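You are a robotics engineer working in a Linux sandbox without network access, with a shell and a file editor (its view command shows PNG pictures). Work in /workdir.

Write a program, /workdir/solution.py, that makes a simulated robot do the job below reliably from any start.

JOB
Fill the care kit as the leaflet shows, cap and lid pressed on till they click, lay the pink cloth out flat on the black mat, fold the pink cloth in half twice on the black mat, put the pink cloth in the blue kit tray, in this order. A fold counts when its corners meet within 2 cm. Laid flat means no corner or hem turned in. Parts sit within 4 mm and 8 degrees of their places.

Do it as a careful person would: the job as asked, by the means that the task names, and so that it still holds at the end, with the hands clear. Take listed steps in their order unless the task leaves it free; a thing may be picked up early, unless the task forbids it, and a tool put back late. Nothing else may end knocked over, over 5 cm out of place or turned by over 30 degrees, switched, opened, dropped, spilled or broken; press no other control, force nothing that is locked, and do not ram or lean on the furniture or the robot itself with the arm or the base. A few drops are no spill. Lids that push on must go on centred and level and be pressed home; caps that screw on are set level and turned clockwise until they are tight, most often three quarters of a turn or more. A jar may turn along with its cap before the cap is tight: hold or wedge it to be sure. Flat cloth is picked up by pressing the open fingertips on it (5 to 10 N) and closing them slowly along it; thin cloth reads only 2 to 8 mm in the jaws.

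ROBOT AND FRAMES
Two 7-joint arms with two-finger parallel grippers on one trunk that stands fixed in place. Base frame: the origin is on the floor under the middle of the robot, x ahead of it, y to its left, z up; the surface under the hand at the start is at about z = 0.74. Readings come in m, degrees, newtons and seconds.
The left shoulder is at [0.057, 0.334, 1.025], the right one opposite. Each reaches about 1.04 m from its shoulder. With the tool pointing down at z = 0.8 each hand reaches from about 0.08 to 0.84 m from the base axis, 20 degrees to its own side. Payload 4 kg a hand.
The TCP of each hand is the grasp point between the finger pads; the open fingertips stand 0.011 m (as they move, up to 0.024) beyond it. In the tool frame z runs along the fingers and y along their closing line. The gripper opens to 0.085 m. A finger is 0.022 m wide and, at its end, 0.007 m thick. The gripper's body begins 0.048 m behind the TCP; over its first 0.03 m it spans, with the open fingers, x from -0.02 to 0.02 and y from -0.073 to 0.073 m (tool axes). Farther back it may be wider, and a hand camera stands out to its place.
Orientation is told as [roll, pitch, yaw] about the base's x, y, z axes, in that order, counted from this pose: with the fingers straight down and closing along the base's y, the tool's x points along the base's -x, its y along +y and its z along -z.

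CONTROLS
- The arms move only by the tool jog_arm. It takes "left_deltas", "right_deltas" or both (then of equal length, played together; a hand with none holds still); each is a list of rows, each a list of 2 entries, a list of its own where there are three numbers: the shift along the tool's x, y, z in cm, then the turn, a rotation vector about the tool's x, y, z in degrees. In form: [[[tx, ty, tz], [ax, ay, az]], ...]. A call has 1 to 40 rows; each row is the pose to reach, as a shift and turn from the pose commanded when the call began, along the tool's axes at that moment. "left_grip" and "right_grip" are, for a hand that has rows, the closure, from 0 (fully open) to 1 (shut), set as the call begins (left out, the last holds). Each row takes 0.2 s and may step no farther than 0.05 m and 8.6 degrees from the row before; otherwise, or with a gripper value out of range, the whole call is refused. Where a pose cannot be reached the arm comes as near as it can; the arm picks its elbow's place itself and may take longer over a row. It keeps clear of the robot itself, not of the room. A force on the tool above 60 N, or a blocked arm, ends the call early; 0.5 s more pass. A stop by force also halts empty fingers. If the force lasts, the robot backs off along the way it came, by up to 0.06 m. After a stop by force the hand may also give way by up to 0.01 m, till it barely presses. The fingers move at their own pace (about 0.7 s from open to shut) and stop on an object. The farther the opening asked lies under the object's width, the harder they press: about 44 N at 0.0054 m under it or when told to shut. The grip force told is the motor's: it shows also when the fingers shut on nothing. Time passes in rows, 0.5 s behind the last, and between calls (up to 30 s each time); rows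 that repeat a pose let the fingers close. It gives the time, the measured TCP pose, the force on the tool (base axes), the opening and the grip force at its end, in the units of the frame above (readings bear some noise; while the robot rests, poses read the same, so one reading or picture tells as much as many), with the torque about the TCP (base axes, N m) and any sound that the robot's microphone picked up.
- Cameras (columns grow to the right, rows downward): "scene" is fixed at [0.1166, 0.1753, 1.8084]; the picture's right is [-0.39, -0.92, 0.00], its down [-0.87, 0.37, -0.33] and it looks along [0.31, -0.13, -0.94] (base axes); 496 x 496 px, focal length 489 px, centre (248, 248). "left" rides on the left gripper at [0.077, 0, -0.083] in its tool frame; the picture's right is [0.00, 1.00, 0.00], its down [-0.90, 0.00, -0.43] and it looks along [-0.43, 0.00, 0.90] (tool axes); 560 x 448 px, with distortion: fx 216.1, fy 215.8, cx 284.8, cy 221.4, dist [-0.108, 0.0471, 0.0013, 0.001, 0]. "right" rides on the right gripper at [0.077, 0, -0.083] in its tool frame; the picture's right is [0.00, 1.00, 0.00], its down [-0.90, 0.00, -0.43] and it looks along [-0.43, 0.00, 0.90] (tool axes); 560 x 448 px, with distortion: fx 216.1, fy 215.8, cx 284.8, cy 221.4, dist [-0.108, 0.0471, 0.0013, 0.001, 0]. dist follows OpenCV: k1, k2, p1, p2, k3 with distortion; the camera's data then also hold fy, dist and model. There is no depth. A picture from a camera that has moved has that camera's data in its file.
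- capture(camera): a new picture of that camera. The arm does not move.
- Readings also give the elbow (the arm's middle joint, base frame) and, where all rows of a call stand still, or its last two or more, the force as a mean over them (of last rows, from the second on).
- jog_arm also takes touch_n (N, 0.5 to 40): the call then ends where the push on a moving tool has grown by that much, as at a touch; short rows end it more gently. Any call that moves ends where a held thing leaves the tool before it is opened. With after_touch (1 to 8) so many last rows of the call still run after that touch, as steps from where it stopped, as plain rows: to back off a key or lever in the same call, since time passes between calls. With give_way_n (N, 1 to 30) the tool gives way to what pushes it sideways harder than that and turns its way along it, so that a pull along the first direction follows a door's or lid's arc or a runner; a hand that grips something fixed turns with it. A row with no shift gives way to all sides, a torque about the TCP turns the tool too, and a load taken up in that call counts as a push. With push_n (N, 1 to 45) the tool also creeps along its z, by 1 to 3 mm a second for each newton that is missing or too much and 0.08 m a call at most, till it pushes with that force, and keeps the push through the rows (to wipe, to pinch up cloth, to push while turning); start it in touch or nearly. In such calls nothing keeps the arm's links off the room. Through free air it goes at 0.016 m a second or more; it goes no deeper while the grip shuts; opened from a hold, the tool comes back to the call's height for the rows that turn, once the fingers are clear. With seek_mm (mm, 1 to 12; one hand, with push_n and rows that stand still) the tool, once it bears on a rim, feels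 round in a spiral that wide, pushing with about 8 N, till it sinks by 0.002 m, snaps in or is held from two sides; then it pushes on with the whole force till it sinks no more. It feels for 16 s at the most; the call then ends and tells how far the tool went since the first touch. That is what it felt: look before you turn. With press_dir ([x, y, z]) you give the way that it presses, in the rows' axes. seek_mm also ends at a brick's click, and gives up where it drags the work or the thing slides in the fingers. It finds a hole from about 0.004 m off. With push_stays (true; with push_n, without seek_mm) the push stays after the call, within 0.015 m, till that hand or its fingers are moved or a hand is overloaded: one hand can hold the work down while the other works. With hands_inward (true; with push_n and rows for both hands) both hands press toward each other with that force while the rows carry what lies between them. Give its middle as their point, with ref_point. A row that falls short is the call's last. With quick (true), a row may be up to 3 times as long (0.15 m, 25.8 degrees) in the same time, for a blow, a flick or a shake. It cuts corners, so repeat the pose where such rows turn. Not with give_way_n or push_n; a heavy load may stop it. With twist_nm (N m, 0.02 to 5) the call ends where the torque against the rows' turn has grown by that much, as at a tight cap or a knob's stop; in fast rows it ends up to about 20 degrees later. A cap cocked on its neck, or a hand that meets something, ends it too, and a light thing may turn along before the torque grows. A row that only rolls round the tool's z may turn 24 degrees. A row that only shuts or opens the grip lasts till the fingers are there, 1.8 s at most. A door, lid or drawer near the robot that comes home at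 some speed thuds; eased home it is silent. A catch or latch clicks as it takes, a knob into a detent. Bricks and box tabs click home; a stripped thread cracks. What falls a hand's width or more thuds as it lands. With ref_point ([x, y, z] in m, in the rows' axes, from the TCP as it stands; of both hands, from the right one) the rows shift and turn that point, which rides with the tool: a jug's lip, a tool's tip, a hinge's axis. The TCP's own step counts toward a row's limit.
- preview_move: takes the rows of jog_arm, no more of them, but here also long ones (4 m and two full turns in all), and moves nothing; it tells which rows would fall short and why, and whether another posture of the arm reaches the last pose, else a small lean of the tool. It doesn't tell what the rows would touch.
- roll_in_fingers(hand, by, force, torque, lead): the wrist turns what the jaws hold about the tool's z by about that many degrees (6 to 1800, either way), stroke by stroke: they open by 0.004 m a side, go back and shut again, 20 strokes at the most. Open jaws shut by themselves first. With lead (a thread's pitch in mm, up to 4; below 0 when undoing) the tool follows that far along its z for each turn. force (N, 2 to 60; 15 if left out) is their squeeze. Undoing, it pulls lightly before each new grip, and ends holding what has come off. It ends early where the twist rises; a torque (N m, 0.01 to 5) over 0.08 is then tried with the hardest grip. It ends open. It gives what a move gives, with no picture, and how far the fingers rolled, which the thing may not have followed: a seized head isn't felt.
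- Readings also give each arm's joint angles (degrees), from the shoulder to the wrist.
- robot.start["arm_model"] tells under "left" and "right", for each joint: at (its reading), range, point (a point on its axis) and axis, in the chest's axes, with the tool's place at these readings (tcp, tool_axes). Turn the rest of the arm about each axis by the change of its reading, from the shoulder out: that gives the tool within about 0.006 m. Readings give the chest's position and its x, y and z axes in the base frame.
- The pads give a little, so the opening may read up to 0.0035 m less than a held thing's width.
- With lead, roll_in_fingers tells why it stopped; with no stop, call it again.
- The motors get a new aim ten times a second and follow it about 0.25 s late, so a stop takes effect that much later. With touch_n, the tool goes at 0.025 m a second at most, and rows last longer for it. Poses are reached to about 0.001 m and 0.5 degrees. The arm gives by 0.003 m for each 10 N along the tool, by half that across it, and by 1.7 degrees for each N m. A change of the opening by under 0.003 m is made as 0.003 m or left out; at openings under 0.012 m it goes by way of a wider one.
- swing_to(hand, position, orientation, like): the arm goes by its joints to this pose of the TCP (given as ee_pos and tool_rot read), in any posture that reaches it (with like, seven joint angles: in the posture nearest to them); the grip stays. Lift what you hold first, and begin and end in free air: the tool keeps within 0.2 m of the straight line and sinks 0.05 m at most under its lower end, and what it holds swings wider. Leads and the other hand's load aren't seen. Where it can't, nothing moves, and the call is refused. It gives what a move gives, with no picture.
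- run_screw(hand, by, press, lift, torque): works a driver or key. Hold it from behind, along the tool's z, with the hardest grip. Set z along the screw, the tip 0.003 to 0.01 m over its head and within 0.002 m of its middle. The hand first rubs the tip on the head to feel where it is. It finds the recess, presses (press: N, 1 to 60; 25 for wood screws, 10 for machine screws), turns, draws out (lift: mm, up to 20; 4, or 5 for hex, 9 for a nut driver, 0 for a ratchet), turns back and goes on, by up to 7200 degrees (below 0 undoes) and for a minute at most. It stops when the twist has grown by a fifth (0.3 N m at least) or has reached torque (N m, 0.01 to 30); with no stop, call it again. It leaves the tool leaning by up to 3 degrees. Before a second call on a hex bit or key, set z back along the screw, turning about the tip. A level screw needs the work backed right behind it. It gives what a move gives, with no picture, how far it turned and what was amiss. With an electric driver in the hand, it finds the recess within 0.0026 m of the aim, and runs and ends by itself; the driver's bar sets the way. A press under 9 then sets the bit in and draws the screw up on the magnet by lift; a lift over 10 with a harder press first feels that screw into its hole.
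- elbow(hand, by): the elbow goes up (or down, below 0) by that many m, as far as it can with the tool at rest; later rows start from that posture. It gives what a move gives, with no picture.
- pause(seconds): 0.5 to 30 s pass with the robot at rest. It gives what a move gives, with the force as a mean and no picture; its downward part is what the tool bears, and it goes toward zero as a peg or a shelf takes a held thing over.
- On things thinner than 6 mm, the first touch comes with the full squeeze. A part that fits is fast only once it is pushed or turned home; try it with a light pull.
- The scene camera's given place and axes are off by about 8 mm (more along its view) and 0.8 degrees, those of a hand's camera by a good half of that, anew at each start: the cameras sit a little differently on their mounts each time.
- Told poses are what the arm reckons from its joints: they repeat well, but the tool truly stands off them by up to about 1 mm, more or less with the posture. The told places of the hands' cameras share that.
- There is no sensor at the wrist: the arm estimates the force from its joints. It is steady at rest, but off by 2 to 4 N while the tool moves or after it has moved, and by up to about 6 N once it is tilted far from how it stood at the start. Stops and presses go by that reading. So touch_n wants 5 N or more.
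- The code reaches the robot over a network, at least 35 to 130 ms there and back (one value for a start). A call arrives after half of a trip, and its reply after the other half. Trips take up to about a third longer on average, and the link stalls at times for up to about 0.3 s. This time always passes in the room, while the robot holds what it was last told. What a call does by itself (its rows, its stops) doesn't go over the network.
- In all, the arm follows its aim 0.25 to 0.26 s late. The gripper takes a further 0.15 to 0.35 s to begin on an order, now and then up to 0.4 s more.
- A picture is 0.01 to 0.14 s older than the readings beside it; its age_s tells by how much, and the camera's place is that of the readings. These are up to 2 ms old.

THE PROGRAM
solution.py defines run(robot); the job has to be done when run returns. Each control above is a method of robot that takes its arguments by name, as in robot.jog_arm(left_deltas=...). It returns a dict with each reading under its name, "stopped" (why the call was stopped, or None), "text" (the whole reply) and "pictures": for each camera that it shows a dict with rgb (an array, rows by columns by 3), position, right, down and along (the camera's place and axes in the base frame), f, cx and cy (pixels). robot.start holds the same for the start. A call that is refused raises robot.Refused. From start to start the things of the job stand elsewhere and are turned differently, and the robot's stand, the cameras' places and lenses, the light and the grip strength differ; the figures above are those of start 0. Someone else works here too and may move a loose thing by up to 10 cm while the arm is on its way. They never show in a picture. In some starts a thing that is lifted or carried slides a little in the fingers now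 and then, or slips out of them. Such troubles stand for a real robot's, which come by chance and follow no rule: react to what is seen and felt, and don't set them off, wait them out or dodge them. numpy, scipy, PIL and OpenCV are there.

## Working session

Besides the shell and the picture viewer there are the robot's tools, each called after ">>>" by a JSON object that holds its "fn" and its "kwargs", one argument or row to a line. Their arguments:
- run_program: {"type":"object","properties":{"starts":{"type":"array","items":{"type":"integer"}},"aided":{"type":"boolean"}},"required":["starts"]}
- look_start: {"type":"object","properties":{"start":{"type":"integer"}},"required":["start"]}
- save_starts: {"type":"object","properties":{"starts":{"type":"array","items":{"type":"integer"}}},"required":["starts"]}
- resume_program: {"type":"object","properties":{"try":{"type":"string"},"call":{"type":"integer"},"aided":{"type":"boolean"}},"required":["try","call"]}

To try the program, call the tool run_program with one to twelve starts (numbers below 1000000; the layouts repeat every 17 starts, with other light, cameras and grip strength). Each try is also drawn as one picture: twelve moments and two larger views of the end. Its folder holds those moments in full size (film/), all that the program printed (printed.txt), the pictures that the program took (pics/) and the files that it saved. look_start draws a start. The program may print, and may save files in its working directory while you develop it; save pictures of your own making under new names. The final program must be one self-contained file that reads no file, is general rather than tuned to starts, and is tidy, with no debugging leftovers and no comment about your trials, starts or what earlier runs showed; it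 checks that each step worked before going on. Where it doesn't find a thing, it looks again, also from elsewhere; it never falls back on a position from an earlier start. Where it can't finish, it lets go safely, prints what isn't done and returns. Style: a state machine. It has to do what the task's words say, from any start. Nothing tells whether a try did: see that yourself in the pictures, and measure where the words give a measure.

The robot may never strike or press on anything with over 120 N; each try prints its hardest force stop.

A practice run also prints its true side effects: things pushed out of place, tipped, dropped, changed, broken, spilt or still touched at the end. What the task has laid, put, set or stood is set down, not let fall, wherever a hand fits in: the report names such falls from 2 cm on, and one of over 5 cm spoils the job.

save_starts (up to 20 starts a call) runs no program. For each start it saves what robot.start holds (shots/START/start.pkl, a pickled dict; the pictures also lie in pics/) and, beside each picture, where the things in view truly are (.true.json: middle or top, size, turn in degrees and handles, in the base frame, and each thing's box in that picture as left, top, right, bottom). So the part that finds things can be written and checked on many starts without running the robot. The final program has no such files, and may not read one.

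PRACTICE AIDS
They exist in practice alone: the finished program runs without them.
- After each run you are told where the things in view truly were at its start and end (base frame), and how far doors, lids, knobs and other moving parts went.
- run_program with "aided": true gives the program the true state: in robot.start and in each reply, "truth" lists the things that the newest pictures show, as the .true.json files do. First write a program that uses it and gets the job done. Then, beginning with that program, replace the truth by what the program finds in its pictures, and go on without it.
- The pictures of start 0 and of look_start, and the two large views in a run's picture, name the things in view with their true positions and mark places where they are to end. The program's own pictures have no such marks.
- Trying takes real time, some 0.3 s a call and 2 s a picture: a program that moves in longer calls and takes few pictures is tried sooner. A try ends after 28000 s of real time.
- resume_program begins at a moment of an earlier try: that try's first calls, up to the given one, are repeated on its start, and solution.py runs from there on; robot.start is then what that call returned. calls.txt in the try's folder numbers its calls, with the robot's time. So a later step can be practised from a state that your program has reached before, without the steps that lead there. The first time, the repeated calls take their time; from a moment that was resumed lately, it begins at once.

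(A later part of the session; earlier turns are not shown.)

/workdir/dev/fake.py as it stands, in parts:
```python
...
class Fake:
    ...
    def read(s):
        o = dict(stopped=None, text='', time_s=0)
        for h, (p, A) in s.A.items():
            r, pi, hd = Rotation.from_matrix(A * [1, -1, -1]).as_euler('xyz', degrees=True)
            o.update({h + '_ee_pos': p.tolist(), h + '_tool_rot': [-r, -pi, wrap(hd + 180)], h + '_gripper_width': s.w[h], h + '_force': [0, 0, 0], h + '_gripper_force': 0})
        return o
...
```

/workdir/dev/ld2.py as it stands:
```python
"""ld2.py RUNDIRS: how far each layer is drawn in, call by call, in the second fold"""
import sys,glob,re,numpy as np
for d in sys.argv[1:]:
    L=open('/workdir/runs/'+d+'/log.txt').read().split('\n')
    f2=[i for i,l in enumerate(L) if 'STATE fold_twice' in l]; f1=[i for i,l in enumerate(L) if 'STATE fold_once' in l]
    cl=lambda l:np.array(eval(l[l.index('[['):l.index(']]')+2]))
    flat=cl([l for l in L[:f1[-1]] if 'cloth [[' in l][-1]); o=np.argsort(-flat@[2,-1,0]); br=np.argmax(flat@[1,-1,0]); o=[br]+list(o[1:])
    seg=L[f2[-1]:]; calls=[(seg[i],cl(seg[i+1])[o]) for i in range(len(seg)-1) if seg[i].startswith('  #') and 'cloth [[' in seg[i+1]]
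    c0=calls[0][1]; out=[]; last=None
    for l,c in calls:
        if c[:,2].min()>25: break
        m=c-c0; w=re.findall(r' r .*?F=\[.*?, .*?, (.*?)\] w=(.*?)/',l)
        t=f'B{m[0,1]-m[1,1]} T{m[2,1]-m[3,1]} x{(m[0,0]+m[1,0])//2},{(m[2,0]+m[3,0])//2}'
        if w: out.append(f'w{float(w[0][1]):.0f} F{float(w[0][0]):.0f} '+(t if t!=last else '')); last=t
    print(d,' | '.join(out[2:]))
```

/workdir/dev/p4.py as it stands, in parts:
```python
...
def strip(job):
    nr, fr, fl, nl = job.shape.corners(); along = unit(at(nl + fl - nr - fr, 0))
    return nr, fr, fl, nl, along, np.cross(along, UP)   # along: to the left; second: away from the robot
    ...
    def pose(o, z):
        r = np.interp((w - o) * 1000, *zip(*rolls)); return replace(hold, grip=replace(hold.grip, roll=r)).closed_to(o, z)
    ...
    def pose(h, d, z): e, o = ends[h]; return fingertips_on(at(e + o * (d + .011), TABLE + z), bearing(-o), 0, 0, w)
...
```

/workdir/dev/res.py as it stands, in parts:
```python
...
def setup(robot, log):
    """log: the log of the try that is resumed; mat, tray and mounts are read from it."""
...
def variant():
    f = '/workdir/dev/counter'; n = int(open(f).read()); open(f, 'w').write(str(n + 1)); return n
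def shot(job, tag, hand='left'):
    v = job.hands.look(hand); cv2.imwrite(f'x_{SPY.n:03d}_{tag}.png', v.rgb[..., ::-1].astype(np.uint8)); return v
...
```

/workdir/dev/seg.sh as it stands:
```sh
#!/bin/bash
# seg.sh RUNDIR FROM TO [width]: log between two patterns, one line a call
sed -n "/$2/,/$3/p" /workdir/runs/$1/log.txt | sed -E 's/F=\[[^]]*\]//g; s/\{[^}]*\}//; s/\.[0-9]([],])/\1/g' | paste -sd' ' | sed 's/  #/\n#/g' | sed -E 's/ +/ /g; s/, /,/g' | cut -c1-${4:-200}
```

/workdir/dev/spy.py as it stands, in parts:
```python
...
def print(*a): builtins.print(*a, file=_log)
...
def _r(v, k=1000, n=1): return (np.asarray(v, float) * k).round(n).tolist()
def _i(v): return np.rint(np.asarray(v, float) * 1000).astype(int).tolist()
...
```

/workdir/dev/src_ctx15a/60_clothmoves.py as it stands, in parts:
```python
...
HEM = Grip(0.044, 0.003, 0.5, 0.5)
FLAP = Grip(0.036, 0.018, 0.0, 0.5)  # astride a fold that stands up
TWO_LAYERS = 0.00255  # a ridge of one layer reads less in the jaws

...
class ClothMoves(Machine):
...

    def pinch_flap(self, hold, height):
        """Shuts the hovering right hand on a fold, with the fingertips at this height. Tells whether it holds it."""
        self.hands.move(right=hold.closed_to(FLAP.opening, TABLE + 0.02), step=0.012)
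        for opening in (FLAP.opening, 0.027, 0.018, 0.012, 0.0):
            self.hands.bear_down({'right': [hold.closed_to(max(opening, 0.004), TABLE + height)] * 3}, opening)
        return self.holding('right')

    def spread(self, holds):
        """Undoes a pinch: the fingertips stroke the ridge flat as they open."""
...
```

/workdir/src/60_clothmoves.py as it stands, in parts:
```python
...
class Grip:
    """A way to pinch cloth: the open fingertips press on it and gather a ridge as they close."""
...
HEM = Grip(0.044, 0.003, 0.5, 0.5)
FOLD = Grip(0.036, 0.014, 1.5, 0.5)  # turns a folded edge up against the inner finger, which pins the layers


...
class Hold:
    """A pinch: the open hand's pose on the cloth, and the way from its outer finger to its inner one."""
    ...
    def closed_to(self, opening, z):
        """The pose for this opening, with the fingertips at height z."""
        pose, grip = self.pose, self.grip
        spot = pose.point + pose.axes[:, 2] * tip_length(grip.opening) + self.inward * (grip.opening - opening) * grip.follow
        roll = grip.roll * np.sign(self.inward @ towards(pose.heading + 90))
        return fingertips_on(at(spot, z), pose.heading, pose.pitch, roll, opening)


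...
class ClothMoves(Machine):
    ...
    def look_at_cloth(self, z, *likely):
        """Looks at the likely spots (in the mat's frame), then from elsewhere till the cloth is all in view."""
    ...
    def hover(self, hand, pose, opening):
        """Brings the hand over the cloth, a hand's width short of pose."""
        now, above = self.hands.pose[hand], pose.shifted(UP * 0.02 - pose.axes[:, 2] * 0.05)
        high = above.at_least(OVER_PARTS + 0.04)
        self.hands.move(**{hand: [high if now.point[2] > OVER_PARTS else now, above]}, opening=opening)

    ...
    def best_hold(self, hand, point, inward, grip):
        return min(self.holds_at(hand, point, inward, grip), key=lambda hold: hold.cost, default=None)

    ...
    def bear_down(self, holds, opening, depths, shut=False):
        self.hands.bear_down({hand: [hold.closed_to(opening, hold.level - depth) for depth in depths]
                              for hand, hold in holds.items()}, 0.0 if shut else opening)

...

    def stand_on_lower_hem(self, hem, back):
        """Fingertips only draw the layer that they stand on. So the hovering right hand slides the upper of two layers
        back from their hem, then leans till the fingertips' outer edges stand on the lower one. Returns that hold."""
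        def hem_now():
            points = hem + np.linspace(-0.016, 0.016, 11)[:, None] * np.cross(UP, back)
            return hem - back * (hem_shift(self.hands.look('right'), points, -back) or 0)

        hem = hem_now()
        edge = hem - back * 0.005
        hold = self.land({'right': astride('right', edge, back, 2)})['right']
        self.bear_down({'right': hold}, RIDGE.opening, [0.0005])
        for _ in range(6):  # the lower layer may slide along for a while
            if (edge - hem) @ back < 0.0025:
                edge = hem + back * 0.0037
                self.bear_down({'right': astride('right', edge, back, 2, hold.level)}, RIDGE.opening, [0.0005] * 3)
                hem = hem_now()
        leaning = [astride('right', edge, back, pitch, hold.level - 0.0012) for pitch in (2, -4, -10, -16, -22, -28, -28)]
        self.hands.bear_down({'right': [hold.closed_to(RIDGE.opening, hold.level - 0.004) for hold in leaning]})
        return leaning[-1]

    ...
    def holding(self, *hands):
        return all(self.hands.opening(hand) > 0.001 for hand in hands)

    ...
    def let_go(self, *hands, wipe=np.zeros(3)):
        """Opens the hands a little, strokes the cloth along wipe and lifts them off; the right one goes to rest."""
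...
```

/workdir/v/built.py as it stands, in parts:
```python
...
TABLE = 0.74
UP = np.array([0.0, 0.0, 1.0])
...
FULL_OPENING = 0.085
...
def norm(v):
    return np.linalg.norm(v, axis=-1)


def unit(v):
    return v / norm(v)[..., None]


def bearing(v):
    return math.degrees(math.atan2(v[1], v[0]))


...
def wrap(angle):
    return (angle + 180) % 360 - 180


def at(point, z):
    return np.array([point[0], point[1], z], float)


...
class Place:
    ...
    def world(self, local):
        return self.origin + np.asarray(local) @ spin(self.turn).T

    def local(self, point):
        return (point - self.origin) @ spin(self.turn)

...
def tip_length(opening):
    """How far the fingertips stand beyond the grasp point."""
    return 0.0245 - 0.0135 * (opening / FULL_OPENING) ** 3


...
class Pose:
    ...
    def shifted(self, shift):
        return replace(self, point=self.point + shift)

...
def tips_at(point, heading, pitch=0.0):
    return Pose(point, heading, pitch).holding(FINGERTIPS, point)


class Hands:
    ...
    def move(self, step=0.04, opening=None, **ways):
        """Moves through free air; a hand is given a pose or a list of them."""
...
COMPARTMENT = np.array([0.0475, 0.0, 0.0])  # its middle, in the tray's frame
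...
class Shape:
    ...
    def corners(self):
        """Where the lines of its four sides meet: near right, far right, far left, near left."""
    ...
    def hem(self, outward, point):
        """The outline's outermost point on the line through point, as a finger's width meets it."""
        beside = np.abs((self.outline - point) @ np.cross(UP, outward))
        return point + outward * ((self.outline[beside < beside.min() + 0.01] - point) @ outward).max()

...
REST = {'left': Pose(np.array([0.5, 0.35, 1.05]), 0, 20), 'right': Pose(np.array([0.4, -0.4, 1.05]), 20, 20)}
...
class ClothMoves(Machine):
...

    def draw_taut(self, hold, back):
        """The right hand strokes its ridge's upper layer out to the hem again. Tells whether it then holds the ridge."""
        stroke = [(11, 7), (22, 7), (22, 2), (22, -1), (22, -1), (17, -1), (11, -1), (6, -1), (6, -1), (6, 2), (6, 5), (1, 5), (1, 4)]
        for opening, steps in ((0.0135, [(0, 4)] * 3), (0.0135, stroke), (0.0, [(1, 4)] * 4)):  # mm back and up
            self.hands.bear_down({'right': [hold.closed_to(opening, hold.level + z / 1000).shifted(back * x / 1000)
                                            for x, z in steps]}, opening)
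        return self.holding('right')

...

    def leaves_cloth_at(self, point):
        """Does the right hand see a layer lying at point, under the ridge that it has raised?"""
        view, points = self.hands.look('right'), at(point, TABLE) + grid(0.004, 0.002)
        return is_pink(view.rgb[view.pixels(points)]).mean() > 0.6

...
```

```bash
cd /workdir; for f in runs/07[3-9]_*/log.txt runs/08*/log.txt; do s=$(grep STORY $f | grep -oE "all[0-9]+ .*" | cut -c1-170); [ -n "$s" ] && echo "$(dirname $f | cut -c6-) $s"; done; sed -n 1,60p src/30_kitsee.py | grep -nE "TRAY|COMPART|rim|RIM"
```

```text
074_start1 all84 REJECTED P2.1 27
074_start11 all127 REJECTED P2.1 34
074_start12 all275 REJECTED P1.7 45
074_start2 all86 REJECTED P2.9 27
074_start5 all135 REJECTED P1.9 32
074_start6 all22 P1.9 26 all43
074_start8 all19 P6.8 25 all38
075_start1 all145 [23,63][-102,8][-110,6] REJECTED
075_start11 all17 [-2,2][11,-2][-5,-6] P1.6 24 all44 [-2,4][9,-5][-24,-34]
075_start12 all139 [34,67][-87,12][-93,11] REJECTED
075_start2 all159 [40,66][-109,11][-105,12] REJECTED
075_start4 all142 [14,62][-120,16][-114,15] REJECTED
075_start5 all45 [1,34][22,-6][2,28] P7.0 26 all64 [3,0][19,-9][-12,-57]
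075_start6 all12 [0,-2][12,-2][3,-7] P1.5 25 all53 [6,-1][12,0][3,-52]
075_start8 all11 [0,1][9,-5][2,-7] P1.6 23 all19 [-1,1][7,-10][4,-17]
077_start12 all39 [-9,4][30,4][26,2]
078_start12 all62 [6,-2][5,-6][-22,-57]
079_start1 all30 [-4,3][6,-23][7,7] F1.7 T1.7 26 all30 [-2,0][2,-22][-12,-27]
079_start10 all129 [6,68][-110,11][-105,13] REJECTED
079_start15 all12 [-3,5][3,-5][0,-4] F5.3 6 all23 [-3,4][5,-7][-14,-16] REJECTED
079_start16 all138 [3,70][-114,14][-121,10] REJECTED
079_start2 all144 [19,70][-108,16][-113,13] REJECTED
079_start4 all144 [37,66][-73,-3][-97,12] REJECTED
079_start7 all156 [44,56][-99,5][-104,7] REJECTED
079_start9 all29 [3,8][7,-21][12,8] F3.2 T2.4 23 all11 [2,0][-2,-8][1,-8]
080_start1 all171 [109,30][-38,-36][-56,-13] REJECTED
080_start10 all151 [39,65][-99,12][-104,15] REJECTED
080_start12 all12 [-4,1][8,-2][-2,1] hang F1.7 T1.7 23 all48 [4,6][-3,-28][-29,-29]
080_start13 all15 [5,-1][14,-5][7,3] low F2.3 T2.3 24 all16 [5,-3][16,1][3,-1]
080_start15 all37 [-4,5][-7,-32][-5,4] low F2.1 T2.1 6 all42 [-2,3][-13,-33][-23,-33]
080_start16 all39 [2,3][19,-32][10,1] hang F1.8 T1.8 30 all105 [2,0][-2,-100][-71,-67]
080_start2 all18 [-4,-1][-8,-16][-12,-9] hang F2.1 T2.1 30 all140 [-4,-1][-1,-133][-78,-58]
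080_start4 all121 [13,69][-91,19][-99,23] REJECTED
080_start6 all134 [71,34][-9,-16][-58,-3] REJECTED
080_start7 all12 [7,4][9,-8][10,3] low F4.0 T2.1 25 all14 [4,4][12,-7][4,-2]
080_start8 all26 [-1,-5][23,-7][7,13] low F1.6 T1.6 26 all26 [-3,-17][2,-25][-7,-25]
081_start18 all12 [-3,2][5,-7][9,1] F12.7 T2.7 23 all14 [-3,2][5,-9][2,-7]
081_start21 all16 [-11,2][0,-10][-6,-1] F1.6 T1.6 26 all16 [-9,1][1,-12][-10,-12]
081_start23 all19 [8,3][15,-12][13,1] F2.0 T2.0 25 all19 [5,2][15,-12][3,-13]
081_start24 all50 [-5,2][7,-9][42,-15] F1.9 T1.9 25 all27 [-7,0][5,-14][-9,-25]
081_start25 all39 [0,2][22,-30][3,0] F4.5 T1.5 16 all13 [-2,1][8,-7][-1,-4]
081_start27 all149 [28,26][-105,-34][-93,-25] REJECTED
081_start28 all19 [7,6][17,-8][7,5] F2.0 T2.0 25 all20 [5,4][16,-10][-2,-15]
081_start29 all14 [-4,0][-3,-12][7,-2] F4.1 T1.6 25 all14 [-5,-1][-3,-13][-6,-13]
081_start33 all51 [-34,-38][-13,-33][-24,-19] REJECTED
082_start34 all22 [-14,2][-2,-17][-15,-2] F3.8 T3.8 26 all14 [-11,-1][-1,-9][-13,-6]
082_start35 all17 [5,6][9,-10][5,6] F1.7 T1.7 25 all18 [3,4][5,-14][-1,-13]
082_start36 all22 [0,2][-7,-19][-1,-3] F1.9 T1.9 25 all21 [-1,0][-6,-20][-5,-14]
082_start37 all31 [3,1][-2,-28][-14,-25] REJECTED
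082_start39 all21 [3,3][13,-15][10,0] F1.6 T1.6 26 all21 [3,1][9,-19][-3,-19]
082_start40 all22 [-2,3][19,-5][6,4] F2.0 T2.0 25 all23 [-2,1][20,-5][-2,-12]
082_start42 all16 [-4,1][0,-14][-6,-4] F2.0 T2.0 18 all18 [-3,0][0,-15][-8,-16]
082_start44 all16 [10,0][5,-10][16,-2] F1.9 T1.9 25 all18 [13,-2][2,-14][12,-13]
082_start45 all23 [11,3][-1,-14][16,2] F2.0 T2.0 24 all19 [10,2][-2,-13][9,-5]
082_start47 all87 [-3,-18][-24,-47][-46,-74] REJECTED
082_start49 all37 [-3,-3][11,-16][33,-9] F1.9 T1.5 4 all32 [-4,-3][8,-19][25,-16]
083_start35 all13 [-8,1][3,-5][-4,0] F3.9 T2.5 25 all11 [-8,-1][3,-3][-6,-1]
083_start36 all19 [-11,-2][3,-7][-16,-9] F5.6 T2.2 25 all16 [-10,-2][2,-3][-14,-4]
083_start37 all36 [-2,1][18,-28][-11,-7] F1.5 T1.5 24 all23 [-3,-1][-1,-17][-14,-18]
083_start39 all29 [-5,-1][-14,-25][-21,-20] F1.9 T1.9 26 all33 [-5,-2][-16,-23][-23,-23]
083_start40 all19 [-11,3][8,-1][-9,2] F4.4 T2.7 24 all18 [-8,0][8,0][-10,-2]
083_start42 all21 [5,4][3,-17][2,-4] F2.0 T2.0 25 all19 [5,1][0,-17][-2,-15]
083_start44 all43 [-34,-4][9,-1][-13,2] REJECTED
083_start47 all30 [-9,-4][-9,-24][-23,-19] F1.5 T1.5 26 all42 [-7,-2][-11,-22][-30,-30]
083_start49 all13 [-9,1][2,-4][-11,-2] F0.0 T0.0
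083_start50 all15 [-9,1][-5,-13][-8,-2] F4.8 T2.0 25 all13 [-8,-1][-4,-10][-9,-10]
083_start51 all55 [-5,4][-14,-33][-33,-43] REJECTED
084_start52 all19 [-8,4][8,-4][-10,2] F3.3 J3.3 25 all17 [-6,0][7,-1][-10,-2]
084_start53 all165 [64,-13][-85,-59][-94,-61] REJECTED
084_start57 all19 [-2,6][16,1][2,8] F3.5 J3.5 25 all17 [-2,2][15,1][-2,0]
084_start58 all17 [-15,2][0,-5][-11,3] F3.6 J3.6 25 all12 [-12,-1][-1,-3][-11,-1]
084_start61 all18 [-7,-5][-10,-15][-9,-1] F2.0 J2.0 25 all19 [-4,0][-10,-12][-15,-11]
084_start63 all16 [-3,0][12,-6][2,2] F2.4 J2.4 25 all18 [-5,-2][13,0][-5,-2]
084_start64 all20 [0,0][0,-20][-2,-7] F2.0 J2.0 26 all22 [0,0][-2,-20][-9,-20]
084_start66 all15 [6,10][14,-3][10,9] F1.5 J1.5 25 all16 [4,7][14,-4][0,-8]
084_start67 all13 [-9,6][-5,-5][-6,1] F1.5 J1.5 25 all13 [-6,3][-4,-8][-1,-7]
085_start57 all20 [0,0][12,2][3,4] J2.4/4.0 24 laid all11 [0,2][7,-6][5,2]
086_start57 all24 [1,-1][12,2][5,2] J3.3/3.5 24 laid all19 [1,4][12,-10][4,7]
087_start57 all28 [0,0][11,2][4,2] J3.3/3.5 25 laid all14 [-2,5][0,-8][3,6]
088_start63 all17 [1,4][13,0][7,3] J2.0/3.6 25 laid all15 [1,2][14,-4][12,6]
089_start63 all15 [1,4][13,1][6,3] J2.0/3.6 24 laid all18 [3,1][12,-7][15,9]
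5:TRAY_FLOOR = TABLE + 0.004
7:TRAY_RIM = TABLE + 0.024
8:TRAY_HALF = np.array([0.1475, 0.1])
9:COMPARTMENT = np.array([0.0475, 0.0, 0.0])  # its middle, in the tray's frame
18:    """The grey block's sides and the rims of its empty pockets."""
29:    blue = spot_rectangle(view, 'tray', TRAY_RIM - 0.004, 0.02)
33:    places = [Place(at(middle, TABLE) - COMPARTMENT[0] * towards(a), wrap(a)) for a in turn + np.arange(4) * 90]
44:    def __init__(self, profile, hold, rim):
46:        self.rim_height, self.rim_radius = np.array(rim) / 1000  # its outline from straight above
```

```bash
cd /workdir; cat dev/ld2.py | tail -12; cat > dev/ld4.py <<'E'
"""ld4.py RUNDIRS: y draw-in of each corner [B-right,B-left,T-right,T-left] and x offsets, at the key calls of the second fold"""
import sys,glob,re,numpy as np
for d in sys.argv[1:]:
    L=open('/workdir/runs/'+d+'/log.txt').read().split('\n')
    f2=[i for i,l in enumerate(L) if 'STATE fold_twice' in l]; f1=[i for i,l in enumerate(L) if 'STATE fold_once' in l]
    if not f2: continue
    cl=lambda l:np.array(eval(l[l.index('[['):l.index(']]')+2]))
    flat=cl([l for l in L[:f1[-1]] if 'cloth [[' in l][-1]); o=np.argsort(-flat@[2,-1,0]); br=np.argmax(flat@[1,-1,0]); o=[br]+list(o[1:])
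    seg=L[f2[-1]:]; last=None; out=[]; first=None
    s=lambda v:str(np.asarray(v).tolist()).replace(' ','')
    for l in seg:
        if 'cloth [[' in l:
            last=cl(l)[o]
            if first is None: first=last; out.append('T-B'+s([(last[2]-last[0])[1]*-1,(last[3]-last[1])[1]]))
        if l.startswith('  #') and 'r [' in l: w=re.findall(r'w=([\d.]+)',l)[-1]
        if l.strip().startswith(('gather','draw_taut','leaves_cloth')):
            out.append(l.split()[0][:4]+' w'+w+' in'+s((last-first)[:,1]*[1,-1,1,-1])+' z'+s(last[:,2]))
        if l.startswith('STATE') and 'fold' not in l: break
        if l.strip().startswith('NOTE [') : pass
    st=[l for l in L if l.startswith('STORY')][0]; m=re.search(r'R\d\.\d.*?(all\d+ \S+|DROPPED)',st)
    print(d[2:].replace('_start','s'),' | '.join(out),m and m.group(1))
E
python3 dev/ld4.py $(cd runs; ls -d 092_* 091_* 084_*) | grep draw
```

```text
    L=open('/workdir/runs/'+d+'/log.txt').read().split('\n')
    f2=[i for i,l in enumerate(L) if 'STATE fold_twice' in l]; f1=[i for i,l in enumerate(L) if 'STATE fold_once' in l]
    cl=lambda l:np.array(eval(l[l.index('[['):l.index(']]')+2]))
    flat=cl([l for l in L[:f1[-1]] if 'cloth [[' in l][-1]); o=np.argsort(-flat@[2,-1,0]); br=np.argmax(flat@[1,-1,0]); o=[br]+list(o[1:])
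    seg=L[f2[-1]:]; calls=[(seg[i],cl(seg[i+1])[o]) for i in range(len(seg)-1) if seg[i].startswith('  #') and 'cloth [[' in seg[i+1]]
    c0=calls[0][1]; out=[]; last=None
    for l,c in calls:
        if c[:,2].min()>25: break
        m=c-c0; w=re.findall(r' r .*?F=\[.*?, .*?, (.*?)\] w=(.*?)/',l)
        t=f'B{m[0,1]-m[1,1]} T{m[2,1]-m[3,1]} x{(m[0,0]+m[1,0])//2},{(m[2,0]+m[3,0])//2}'
        if w: out.append(f'w{float(w[0][1]):.0f} F{float(w[0][0]):.0f} '+(t if t!=last else '')); last=t
    print(d,' | '.join(out[2:]))
4s52 T-B[4,1] | gath w4.3 in[18,20,23,22] z[1,1,2,2] | draw w3.3 in[18,20,22,21] z[1,1,2,2] all19 [-8,4][8,-4][-10,2]
4s53 T-B[2,-2] | gath w2.9 in[17,21,19,20] z[1,1,2,2] | draw w2.0 in[15,17,20,23] z[1,1,2,1] all165 [64,-13][-85,-59][-94,-61]
4s57 T-B[5,1] | gath w3.3 in[18,21,21,22] z[1,1,1,1] | draw w3.3 in[17,21,19,22] z[1,1,1,2] all19 [-2,6][16,1][2,8]
4s58 T-B[5,1] | gath w3.6 in[19,22,23,23] z[1,1,2,1] | draw w4.8 in[19,22,20,21] z[1,1,2,1] all17 [-15,2][0,-5][-11,3]
4s61 T-B[1,3] | gath w4.0 in[23,17,28,19] z[1,1,2,1] | draw w2.6 in[22,18,22,22] z[1,1,1,2] all18 [-7,-5][-10,-15][-9,-1]
4s63 T-B[3,3] | gath w3.2 in[17,21,22,21] z[1,1,2,1] | draw w3.2 in[16,19,19,20] z[1,1,2,1] all16 [-3,0][12,-6][2,2]
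4s64 T-B[-6,8] | gath w3.2 in[21,15,24,22] z[1,1,2,1] | draw w2.7 in[24,18,36,27] z[1,1,2,2] all20 [0,0][0,-20][-2,-7]
4s66 T-B[4,-3] | gath w3.2 in[16,21,25,22] z[2,1,2,2] | draw w2.7 in[16,22,23,27] z[1,1,2,1] all15 [6,10][14,-3][10,9]
4s67 T-B[4,-6] | gath w3.2 in[23,19,25,20] z[1,2,1,9] | draw w4.1 in[21,21,26,18] z[1,3,2,10] all13 [-9,6][-5,-5][-6,1]
1s76 T-B[-6,0] | gath w4.2 in[18,24,19,24] z[1,1,16,2] | draw w3.4 in[18,25,20,23] z[1,1,17,1] | leav w3.4 in[27,34,29,33] z[1,1,17,1] all21 [3,2][3,-19][2,1]
1s77 T-B[4,-2] | gath w3.6 in[21,21,21,22] z[5,1,6,4] | draw w4.8 in[20,21,20,21] z[7,1,7,4] | leav w4.8 in[27,29,31,31] z[8,1,8,4] all24 [-24,4][-9,-6][-9,5]
1s85 T-B[2,3] | gath w3.2 in[18,21,24,19] z[1,1,2,1] | draw w3.5 in[19,21,21,17] z[1,1,2,1] | leav w3.5 in[31,29,35,30] z[1,1,2,1] all18 [2,1][9,-10][0,6]
1s88 T-B[-6,-1] | gath w2.9 in[17,26,21,24] z[1,1,11,1] | draw w2.3 in[18,26,20,25] z[1,1,11,1] | leav w2.3 in[29,38,32,40] z[1,1,10,1] all25 [-4,3][-8,-22][-2,1]
1s99 T-B[-5,7] | gath w3.5 in[22,19,21,22] z[1,1,2,2] | draw w2.8 in[25,19,47,22] z[3,1,1,2] | leav w2.8 in[36,27,59,31] z[3,1,1,2] all32 [-14,1][-24,-18][-2,5]
2s102 T-B[-1,-2] | gath w4.0 in[18,23,21,22] z[1,1,14,2] | draw w5.2 in[18,23,21,19] z[1,1,15,1] | leav w5.2 in[28,30,33,30] z[1,1,14,1] all13 [5,3][4,-10][4,2]
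2s103 T-B[11,-6] | gath w3.2 in[18,22,25,17] z[1,1,1,2] | draw w2.0 in[17,16,24,18] z[1,1,1,1] | leav w2.0 in[23,22,33,30] z[1,1,2,1] DROPPED
2s104 T-B[2,-4] | gath w4.1 in[19,21,23,21] z[1,1,2,2] | draw w3.3 in[18,22,23,22] z[1,1,2,2] | leav w3.3 in[27,32,31,32] z[1,1,2,2] all6 [2,1][2,-5][2,-2]
2s105 T-B[-18,3] | gath w3.1 in[19,22,20,23] z[1,1,21,1] | draw w4.4 in[18,22,19,23] z[1,1,21,1] | leav w4.4 in[30,31,30,32] z[1,1,20,1] all11 [-2,4][2,-6][-5,1]
2s107 T-B[9,-5] | gath w3.1 in[16,21,23,19] z[5,1,5,2] | draw w4.1 in[17,21,23,18] z[4,1,5,2] | leav w4.1 in[24,32,33,29] z[5,1,5,2] all9 [-7,1][1,-4][-6,-1]
2s110 T-B[-1,-3] | gath w3.6 in[15,24,21,21] z[1,1,7,2] | draw w2.8 in[18,25,22,21] z[1,1,7,1] | leav w2.8 in[30,36,35,33] z[1,1,7,2] all29 [3,2][4,-27][1,2]
2s111 T-B[-3,2] | gath w2.7 in[17,24,21,23] z[1,1,25,1] | draw w2.3 in[16,23,23,23] z[1,1,25,1] | leav w2.3 in[26,32,31,33] z[1,1,24,1] all26 [-13,7][10,-5][-6,11]
2s113 T-B[4,1] | gath w3.2 in[21,19,26,19] z[1,1,2,2] | draw w2.3 in[21,19,25,18] z[1,1,2,1] | leav w2.3 in[31,28,40,31] z[1,1,1,2] all18 [-4,-1][6,-16][-5,-4]
2s115 T-B[-1,1] | gath w3.5 in[21,21,23,21] z[1,1,2,1] | draw w4.9 in[20,20,19,20] z[1,1,2,1] | leav w4.9 in[30,29,29,31] z[1,1,2,2] all6 [4,3][2,-3][4,-1]
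2s118 T-B[10,-8] | gath w2.4 in[15,23,22,23] z[1,1,6,1] | draw w3.6 in[16,20,29,18] z[1,1,5,1] | leav w3.2 in[38,34,51,31] z[1,1,5,2] DROPPED
```

```bash
cd /workdir; cp -r src dev/src_ctx16a; for s in 104 110 113; do grep -B8 -m1 "STATE stow" runs/092_start$s/log.txt | grep -E "^  #" | tail -1; done
python3 - <<'E'
import re
p='/workdir/src/60_clothmoves.py'; s=open(p).read()
s=s.replace("FOLD = Grip(0.036, 0.014, 1.5, 0.5)  # turns a folded edge up against the inner finger, which pins the layers\n","FLAP = Grip(0.036, 0.018, 0.0, 0.5)  # astride a fold that stands up\n")
s=s.replace('''    def stand_on_lower_hem(''','''    def pinch_flap(self, hold, height):
        """Shuts the hovering right hand on a fold, with the fingertips at this height. Tells whether it holds it."""
        self.hands.move(right=hold.closed_to(FLAP.opening, TABLE + 0.02), step=0.012)
        for opening in (FLAP.opening, 0.027, 0.018, 0.012, 0.0):
            self.hands.bear_down({'right': [hold.closed_to(max(opening, 0.004), TABLE + height)] * 3}, opening)
        return self.holding('right')

    def stand_on_lower_hem(''')
open(p,'w').write(s)
E
cat > dev/e39.py <<'E'
def offs(job, tag):
    C = SPY.C(); o = np.argsort(C[:, 2]); print('SAY', tag, 'all', _i(norm(C[:, None] - C).max()), _i(C - job.mat.origin), 'jaws', _r(job.hands.opening('right'))); SPY.story.append(f'{tag}:{_i(norm(C[:, None] - C).max())}/w{job.hands.opening("right")*1000:.1f}' + str(_i((C - C[0])[1:, :2])).replace(' ', ''))
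def deepen(job, hold, up, inward, low):
    h = job.hands
    at_ = lambda o, z, x: hold.closed_to(0.004, TABLE + z).shifted(hold.inward * x + UP * (tip_length(o) - tip_length(0.004)))
    h.bear_down({'right': [at_(0.004, 0.005 + up * k / 2, inward * k / 2) for k in (1, 2, 2)]})
    h.bear_down({'right': [at_(0.004, 0.005 + up, inward)] * 2 + [at_(0.0135, low, inward)] * 3}, 0.0135)
    h.bear_down({'right': [at_(0.004, low, inward)] * 4}, 0.0)
def take(job):
    shape = job.look_at_cloth(TABLE + 0.004)
    job.hands.move(left=REST['left'])
    near_right, far_right, *_ = shape.corners()
    along = unit(far_right - near_right); inward = np.cross(UP, along)
    fold = shape.hem(-inward, (near_right + far_right) / 2)
    hold = job.best_hold('right', fold, inward, FLAP) or Hold(tips_at(at(fold, TABLE), bearing(along)), inward, FLAP)
    job.hover('right', hold.pose, FLAP.opening); shot(job, 'over', 'right')
    for z in (0.005, 0.003, 0.001):
        ok = job.pinch_flap(hold, z); offs(job, f'F{z*1000:.0f}')
        if ok: break
        job.let_go('right'); job.hover('right', hold.pose, FLAP.opening)
    shot(job, 'pinched', 'right')
    for up, x in ((0.004, 0.003), (0.008, 0.008)):
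        if job.hands.opening('right') < 0.003:
            deepen(job, hold, up, x, 0.002); offs(job, f'deep{up*1000:.0f}'); shot(job, 'deep', 'right')
    return hold, along, inward
def side(job, tag):
    C = SPY.C().mean(0); p = at(C + [-0.03, -0.07, 0], TABLE + 0.045)
    job.hands.move(right=[tips_at(p + UP * 0.08, 170, -40), tips_at(p, 170, -40)], opening=FULL_OPENING); shot(job, tag, 'right')
    job.hands.move(right=[tips_at(p + UP * 0.12, 170, -40), REST['right']])
def _run(robot):
    no = {0: 110, 1: 113, 2: 104}[variant() % 3]
    job = setup(robot, f'/workdir/runs/092_start{no}/log.txt')
    job.hands.move(left=REST['left']); offs(job, f's{no}')
    side(job, 'side0')
    hold, along, inward = take(job)
    start = job.hands.pose['right']
    room = job.mat.local(start.tip)[1] + 0.2
    job.hands.move(right=[start.shifted(-inward * 0.01 + UP * 0.006), start.shifted(-inward * room + UP * 0.006), start.shifted(-inward * room)], step=0.015); offs(job, f'drag{room*1000:.0f}')
    job.let_go('right'); offs(job, 'free')
    side(job, 'side1')
    hold, along, inward = take(job)
    tray = job.kit.tray
    heading = hold.pose.heading + wrap(tray.turn - bearing(along))
    way = [at(job.hands.pose['right'].tip - inward * 0.005, TABLE + 0.04)] + [
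        tray.world(COMPARTMENT + [0, y, z]) for y, z in ((0.12, 0.075), (-0.006, 0.075), (-0.041, 0.04), (-0.066, 0.011))]
    job.hands.move(right=[tips_at(point, heading) for point in way], step=0.015); offs(job, 'in')
    job.let_go('right'); offs(job, 'end')
E
echo 0 > dev/counter; dev/mk.sh dev/res.py dev/e39.py
```

```text
  #139 capture left
  #127 capture left
  #133 capture left
```

```bash
cd /workdir; sed -n 124,129p runs/092_start110/calls.txt | cut -c1-100; sed -n 131,134p runs/092_start113/calls.txt | cut -c1-100; for s in 104 110 113; do grep -m1 -B12 "STATE stow" runs/092_start$s/log.txt | grep -E "^  #" | cut -c1-40 | paste -sd' '; done
```

```text
124 261.1 s jog_arm
125 267.1 s jog_arm
126 269.6 s jog_arm
127 269.7 s capture
128 272.6 s jog_arm
129 274.6 s jog_arm
131 277.2 s jog_arm
132 279.9 s jog_arm
133 280.0 s capture
134 281.8 s jog_arm
  #138 t=295.7 {'left_grip': 0.0} l [417   #139 capture left
  #126 t=269.6 {'left_grip': 0.0} l [517   #127 capture left
  #132 t=279.9 {'left_grip': 0.0} l [466   #133 capture left
```

>>> {"fn": "resume_program", "kwargs": {
  "try": "092_start110",
  "call": 127,
  "aided": true
}}

```text
start 110: the program crashed; ended at 362 s after 47 calls; force stops 1, the hardest at 60 N; side effects: kit case is still touched; picture: runs/093_start110/film.png
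truly, at the start (base frame, m): blue mist bottle middle [0.402, -0.414, 0.784], turned -170.0 degrees; red dust blower middle [0.828, -0.475, 0.784], turned -179.0 degrees; silver polish tin middle [0.51, -0.429, 0.755], turned 70.0 degrees; brown dropper bottle middle [0.594, -0.489, 0.774], turned 94.0 degrees; green swab tube middle [0.481, -0.512, 0.773], turned 101.0 degrees; yellow port brush middle [0.425, -0.539, 0.77], turned 131.0 degrees; orange pump cap middle [0.721, -0.572, 0.754], turned -76.0 degrees; purple tin lid middle [0.676, -0.473, 0.745], turned -156.0 degrees; pink cloth middle [0.903, 0.204, 0.759], its own corners [[0.99, 0.128, 0.76], [0.929, 0.21, 0.743], [0.917, 0.307, 0.762], [0.836, 0.125, 0.741]], 28% lying open; black mat top [0.582, 0.08, 0.74], turned -90.0 degrees; kit case top [0.622, -0.26, 0.744], turned -90.0 degrees; blue kit tray middle [0.575, -0.26, 0.752], turned -90.0 degrees; pocketed middle frame middle [0.597, -0.675, 0.756], turned -90.0 degrees; wide parts rest middle [0.597, -0.725, 0.746], turned -90.0 degrees
truly, at the end (base frame, m): blue mist bottle middle [0.402, -0.414, 0.784], turned -170.0 degrees; red dust blower middle [0.828, -0.475, 0.784], turned -179.0 degrees; silver polish tin middle [0.51, -0.429, 0.755], turned 70.0 degrees; brown dropper bottle middle [0.594, -0.489, 0.774], turned 94.0 degrees; green swab tube middle [0.481, -0.512, 0.773], turned 101.0 degrees; yellow port brush middle [0.425, -0.539, 0.77], turned 131.0 degrees; orange pump cap middle [0.721, -0.572, 0.754], turned -76.0 degrees; purple tin lid middle [0.676, -0.473, 0.745], turned -156.0 degrees; pink cloth middle [0.587, -0.052, 0.745], its own corners [[0.522, 0.027, 0.741], [0.525, 0.026, 0.742], [0.514, 0.008, 0.743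], [0.521, 0.003, 0.741]], 26% lying open; black mat top [0.582, 0.08, 0.74], turned -90.0 degrees; kit case top [0.635, -0.224, 0.744], turned -84.0 degrees; blue kit tray middle [0.588, -0.229, 0.752], turned -84.0 degrees; care kit leaflet middle [0.93, -0.197, 0.873], turned -84.0 degrees; pocketed middle frame middle [0.597, -0.675, 0.756], turned -90.0 degrees; wide parts rest middle [0.597, -0.725, 0.746], turned -90.0 degrees
Traceback (most recent call last):
  File "solution.py", line 1834, in run
    try: _run(SPY)
         ~~~~^^^^^
  File "solution.py", line 1908, in _run
    job.hands.move(right=[tips_at(point, heading) for point in way], step=0.015); offs(job, 'in')
    ~~~~~~~~~~~~~~^^^^^^^^^^^^^^^^^^^^^^^^^^^^^^^^^^^^^^^^^^^^^^^^^^^^^^^^^^^^^^
  File "solution.py", line 259, in move
    raise Interrupted(stopped)
<run_path>.Interrupted: the hand fell short
```

```bash
cd /workdir; d=$(ls -d runs/* | tail -1); echo $d; grep -E "SAY|STORY" $d/log.txt | cut -c1-400
```

```text
runs/093_start110
SAY s110 all 29 [[-73, 2, 1], [-70, 4, 1], [-72, 4, 2], [-69, -25, 1]] jaws 30.0
SAY F5 all 28 [[-73, 2, 1], [-70, 3, 1], [-73, -3, 2], [-70, -25, 1]] jaws 2.0
SAY deep4 all 28 [[-73, 3, 1], [-70, 4, 1], [-73, -2, 2], [-70, -24, 1]] jaws 2.0
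SAY deep8 all 29 [[-74, 8, 1], [-71, 9, 1], [-74, 3, 2], [-71, -20, 1]] jaws 2.0
SAY drag76 all 24 [[-60, -52, 1], [-57, -53, 2], [-65, -69, 3], [-61, -76, 1]] jaws 2.0
SAY free all 24 [[-60, -52, 1], [-57, -53, 2], [-66, -69, 3], [-61, -76, 1]] jaws 30.0
SAY F5 all 24 [[-60, -52, 1], [-57, -53, 2], [-67, -71, 3], [-61, -76, 1]] jaws 26.4
STORY s110:29/w30.0[[3,2],[1,2],[4,-27]] 25 F5:28/w2.0[[3,1],[0,-5],[3,-27]] deep4:28/w2.0[[3,1],[0,-5],[3,-27]] deep8:29/w2.0[[3,1],[0,-5],[3,-28]] drag76:24/w2.0[[3,-1],[-5,-17],[-1,-24]] J2.0 free:24/w30.0[[3,-1],[-6,-17],[-1,-24]] 26 F5:24/w26.4[[3,-1],[-7,-19],[-1,-24]]
```

```bash
cd /workdir/runs/093_start110; ls x_*; python3 - <<'E'
import cv2,glob,numpy as np
fs=sorted(glob.glob('x_*.png')); ims=[]
for f in fs:
    im=cv2.imread(f)
    if 'side' in f: im=im[120:420,130:430]
    else: im=im[140:440,130:430]
    im=cv2.resize(im,None,fx=1.7,fy=1.7,interpolation=cv2.INTER_CUBIC); cv2.putText(im,f,(4,20),0,.6,(0,255,255),2); ims.append(im)
while len(ims)%4: ims.append(ims[0]*0)
cv2.imwrite('/workdir/v/m.png',np.vstack([np.hstack(ims[i:i+4]) for i in range(0,len(ims),4)]))
E
grep -E "^  #" log.txt | tail -3 | cut -c1-250; grep -c . log.txt; grep -oE "wall=[0-9]+" log.txt | tail -1; ls -la --time-style=full-iso . | awk '{print $7,$9}' | sort | sed -n '1,4p;$p'
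```

```text
x_004_side0.png
x_010_over.png
x_017_pinched.png
x_021_deep.png
x_025_deep.png
x_032_side1.png
x_038_over.png
x_045_pinched.png
  #45 capture right
  #46 t=361.5 {} r [625.6, -321.6, 786.6] [-0.4, 0.8, -179.7] F=[-2.8, 5.4, 21.6] w=0.0/25.8 stops so far: 1, the hardest at 60 N
  #47 t=362.2 {} r [625.6, -321.8, 786.5] [-0.7, 0.9, -179.7] F=[-4.1, 11.5, 36.0] w=0.0/24.6 stops so far: 1, the hardest at 60 N
99
 
00:00:00.000000000 calls.txt
00:00:00.000000000 film.png
12:20:46.421153600 ..
12:47:14.681082273 .
```

View /workdir/v/m.png

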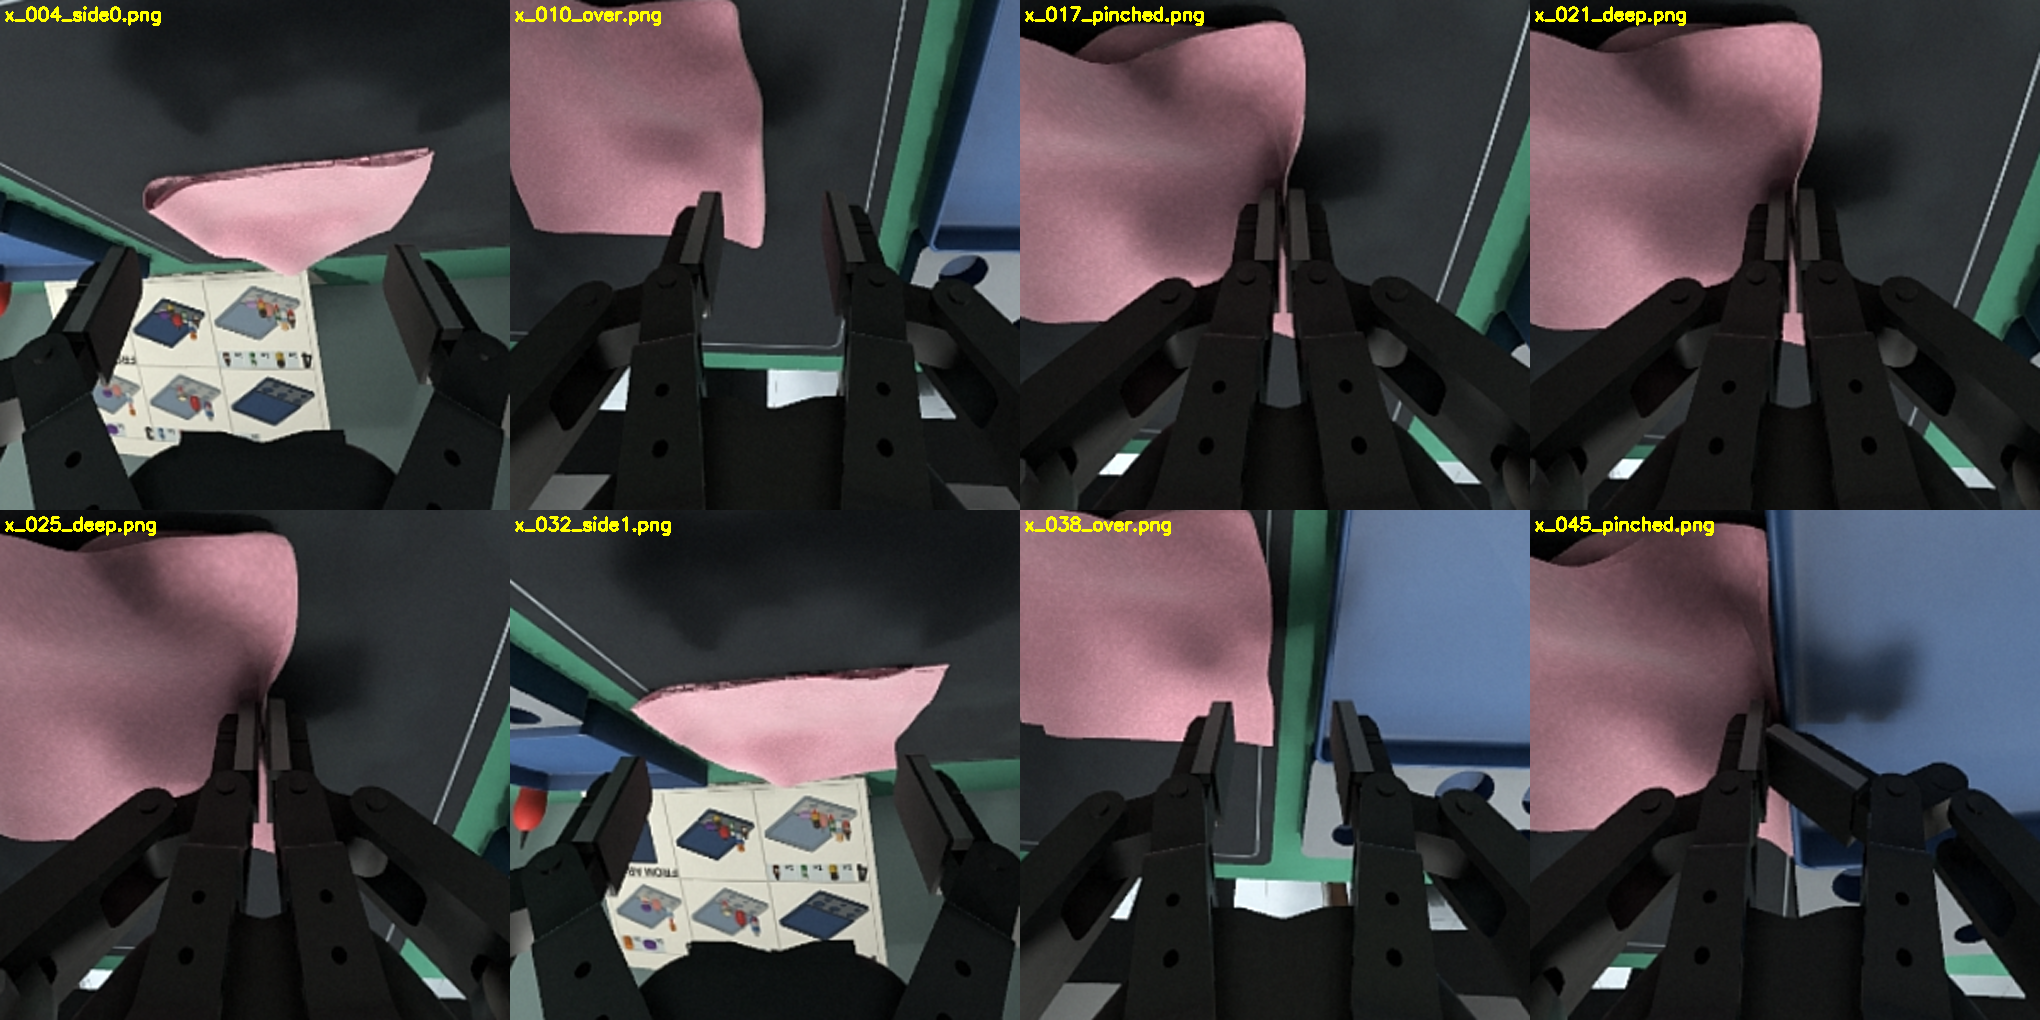

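```bash
cd /workdir/runs/093_start110; python3 - <<'E'
import cv2,numpy as np
ims=[]
for f,(y0,x0) in (('x_004_side0.png',(195,205)),('x_032_side1.png',(198,200))):
    im=cv2.imread(f)[y0:y0+60,x0:x0+195][::-1,::-1]
    im=(255*(im/255.)**0.75).astype(np.uint8)
    ims.append(cv2.resize(im,None,fx=8,fy=8,interpolation=cv2.INTER_CUBIC))
cv2.imwrite('/workdir/v/m.png',np.vstack(ims))
E
cd /workdir; dev/seg.sh 092_start110 "STATE fold_twice" "STATE inspect" 250 | cut -c1-250 | tail -22
```

```text
#104 t=219.1 l [632,33,831] [-0,-0,179] w=46.8/0.0 cloth [[-89,-195,1],[-87,101,1],[-89,97,1],[-85,-192,7]] 0.51 
#105 t=220.3 l [632,33,778] [-0,-0,179] w=46.8/0.0 cloth [[-89,-195,1],[-87,101,1],[-89,97,1],[-85,-192,7]] 0.51 
#106 t=221.8 l [632,32,762] [-0,0,179] w=47.6/1.2 cloth [[-89,-195,1],[-87,101,1],[-89,97,1],[-85,-191,7]] 0.51 
#107 t=223.1 l [633,32,764] [0,0,179] w=40.0/2.2 r [496,32,764] [0,-28,-0] w=39.6/3.2 cloth [[-89,-194,1],[-87,99,1],[-88,95,1],[-83,-190,8]] 0.51 
#108 t=224.3 l [633,33,764] [0,0,179] w=34.8/2.1 r [495,32,765] [0,-28,-0] w=35.2/1.6 cloth [[-89,-193,1],[-87,97,1],[-89,93,1],[-82,-188,8]] 0.51 
#109 t=226.0 l [633,32,765] [0,0,179] w=28.4/2.0 r [495,32,765] [0,-28,-0] w=28.4/0.1 cloth [[-90,-188,1],[-88,94,1],[-89,89,2],[-83,-184,8]] 0.5 
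#110 t=227.7 l [633,32,765] [0,0,179] w=22.8/0.5 r [495,31,765] [0,-28,-0] w=22.4/0.4 cloth [[-89,-187,1],[-90,89,1],[-90,85,2],[-82,-181,8]] 0.48 
#111 t=229.4 l [633,31,765] [0,0,179] w=16.4/1.8 r [495,29,765] [-0,-28,-0] w=18.0/0.7 cloth [[-88,-186,1],[-91,85,1],[-90,81,2],[-80,-178,7]] 0.47 
#112 t=235.0 l [633,31,765] [0,0,179] w=12.4/5.0 r [495,29,765] [-0,-28,-0] w=10.8/0.1 cloth [[-89,-183,1],[-92,81,1],[-91,78,2],[-80,-175,7]] 0.45 
#113 t=237.0 l [633,33,766] [0,0,179] w=9.2/27.8 r [495,29,765] [0,-28,-0] w=3.6/5.7 stops so far: 1,the hardest at 60 N stopped in row 3 (left hand): the force on the tool passed its limit at 60 N (the readings are from after the stop); the commande
#114 t=238.0 l [632,33,767] [0,-0,179] w=9.2/26.4 r [494,29,772] [0,-28,-0] w=3.6/5.5 stops so far: 1,the hardest at 60 N cloth [[-84,-180,1],[-90,77,1],[-90,77,2],[-76,-173,7]] 0.45 gather [('left',[-1,0,0],0,0.0092),('right',[179,-28,0],0,0.0036)] 
#115 t=240.2 r [495,29,773] [0,-28,-0] w=13.6/0.0 stops so far: 1,the hardest at 60 N cloth [[-84,-178,1],[-86,76,1],[-86,76,2],[-76,-172,7]] 0.44 
#116 t=243.3 r [496,29,773] [0,-28,-0] w=13.6/0.0 stops so far: 1,the hardest at 60 N cloth [[-84,-178,1],[-86,76,1],[-85,77,1],[-78,-173,7]] 0.45 
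#117 t=245.1 r [496,29,773] [0,-28,-0] w=2.8/31.3 stops so far: 1,the hardest at 60 N cloth [[-85,-177,1],[-86,76,1],[-85,77,1],[-79,-172,7]] 0.45 draw_taut None 
#118 t=246.7 l [632,33,804] [0,-0,179] w=1.6/31.9 r [496,29,811] [0,-28,-0] w=2.8/31.7 stops so far: 1,the hardest at 60 N cloth [[-89,-165,1],[-90,65,1],[-91,65,2],[-83,-159,7]] 0.4 
#119 capture right leaves_cloth_at False 
#120 t=251.2 l [643,234,929] [-0,0,177] w=1.6/31.7 r [507,235,931] [0,-28,-2] w=2.8/31.5 stops so far: 1,the hardest at 60 N cloth [[-82,147,36],[-70,150,38],[-69,162,40],[-70,142,47]] 0.1 
#121 t=257.0 l [644,-46,772] [-0,0,177] w=1.6/31.3 r [508,-45,774] [0,-28,-2] w=2.8/31.8 stops so far: 1,the hardest at 60 N cloth [[-72,1,1],[-69,3,1],[-70,3,2],[-69,-25,1]] 0.24 
#122 t=258.6 l [644,-45,770] [-0,0,177] w=29.6/0.0 r [507,-45,773] [0,-28,-2] w=30.0/0.1 stops so far: 1,the hardest at 60 N cloth [[-73,2,1],[-70,4,1],[-72,4,2],[-69,-25,1]] 0.25 
#123 t=259.5 l [644,-45,770] [-0,0,177] w=29.6/0.1 r [507,-45,773] [0,-28,-2] w=30.0/0.1 stops so far: 1,the hardest at 60 N cloth [[-73,2,1],[-70,4,1],[-72,4,2],[-69,-25,1]] 0.25 
#124 t=261.1 l [644,-45,825] [-0,0,177] w=29.6/0.1 r [508,-45,828] [0,-28,-2] w=30.0/0.1 stops so far: 1,the hardest at 60 N cloth [[-73,2,1],[-70,4,1],[-72,4,2],[-69,-25,1]] 0.26 
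#125 t=267.1 r [399,-399,1051] [0,19,-160] w=30.0/0.0 stops so far: 1,the hardest at 60 N cloth [[-73,2,1],[-70,4,1],[-72,4,2],[-69,-25,1]] 0.26 trail STATE inspect t=267.1 wall=1142
```

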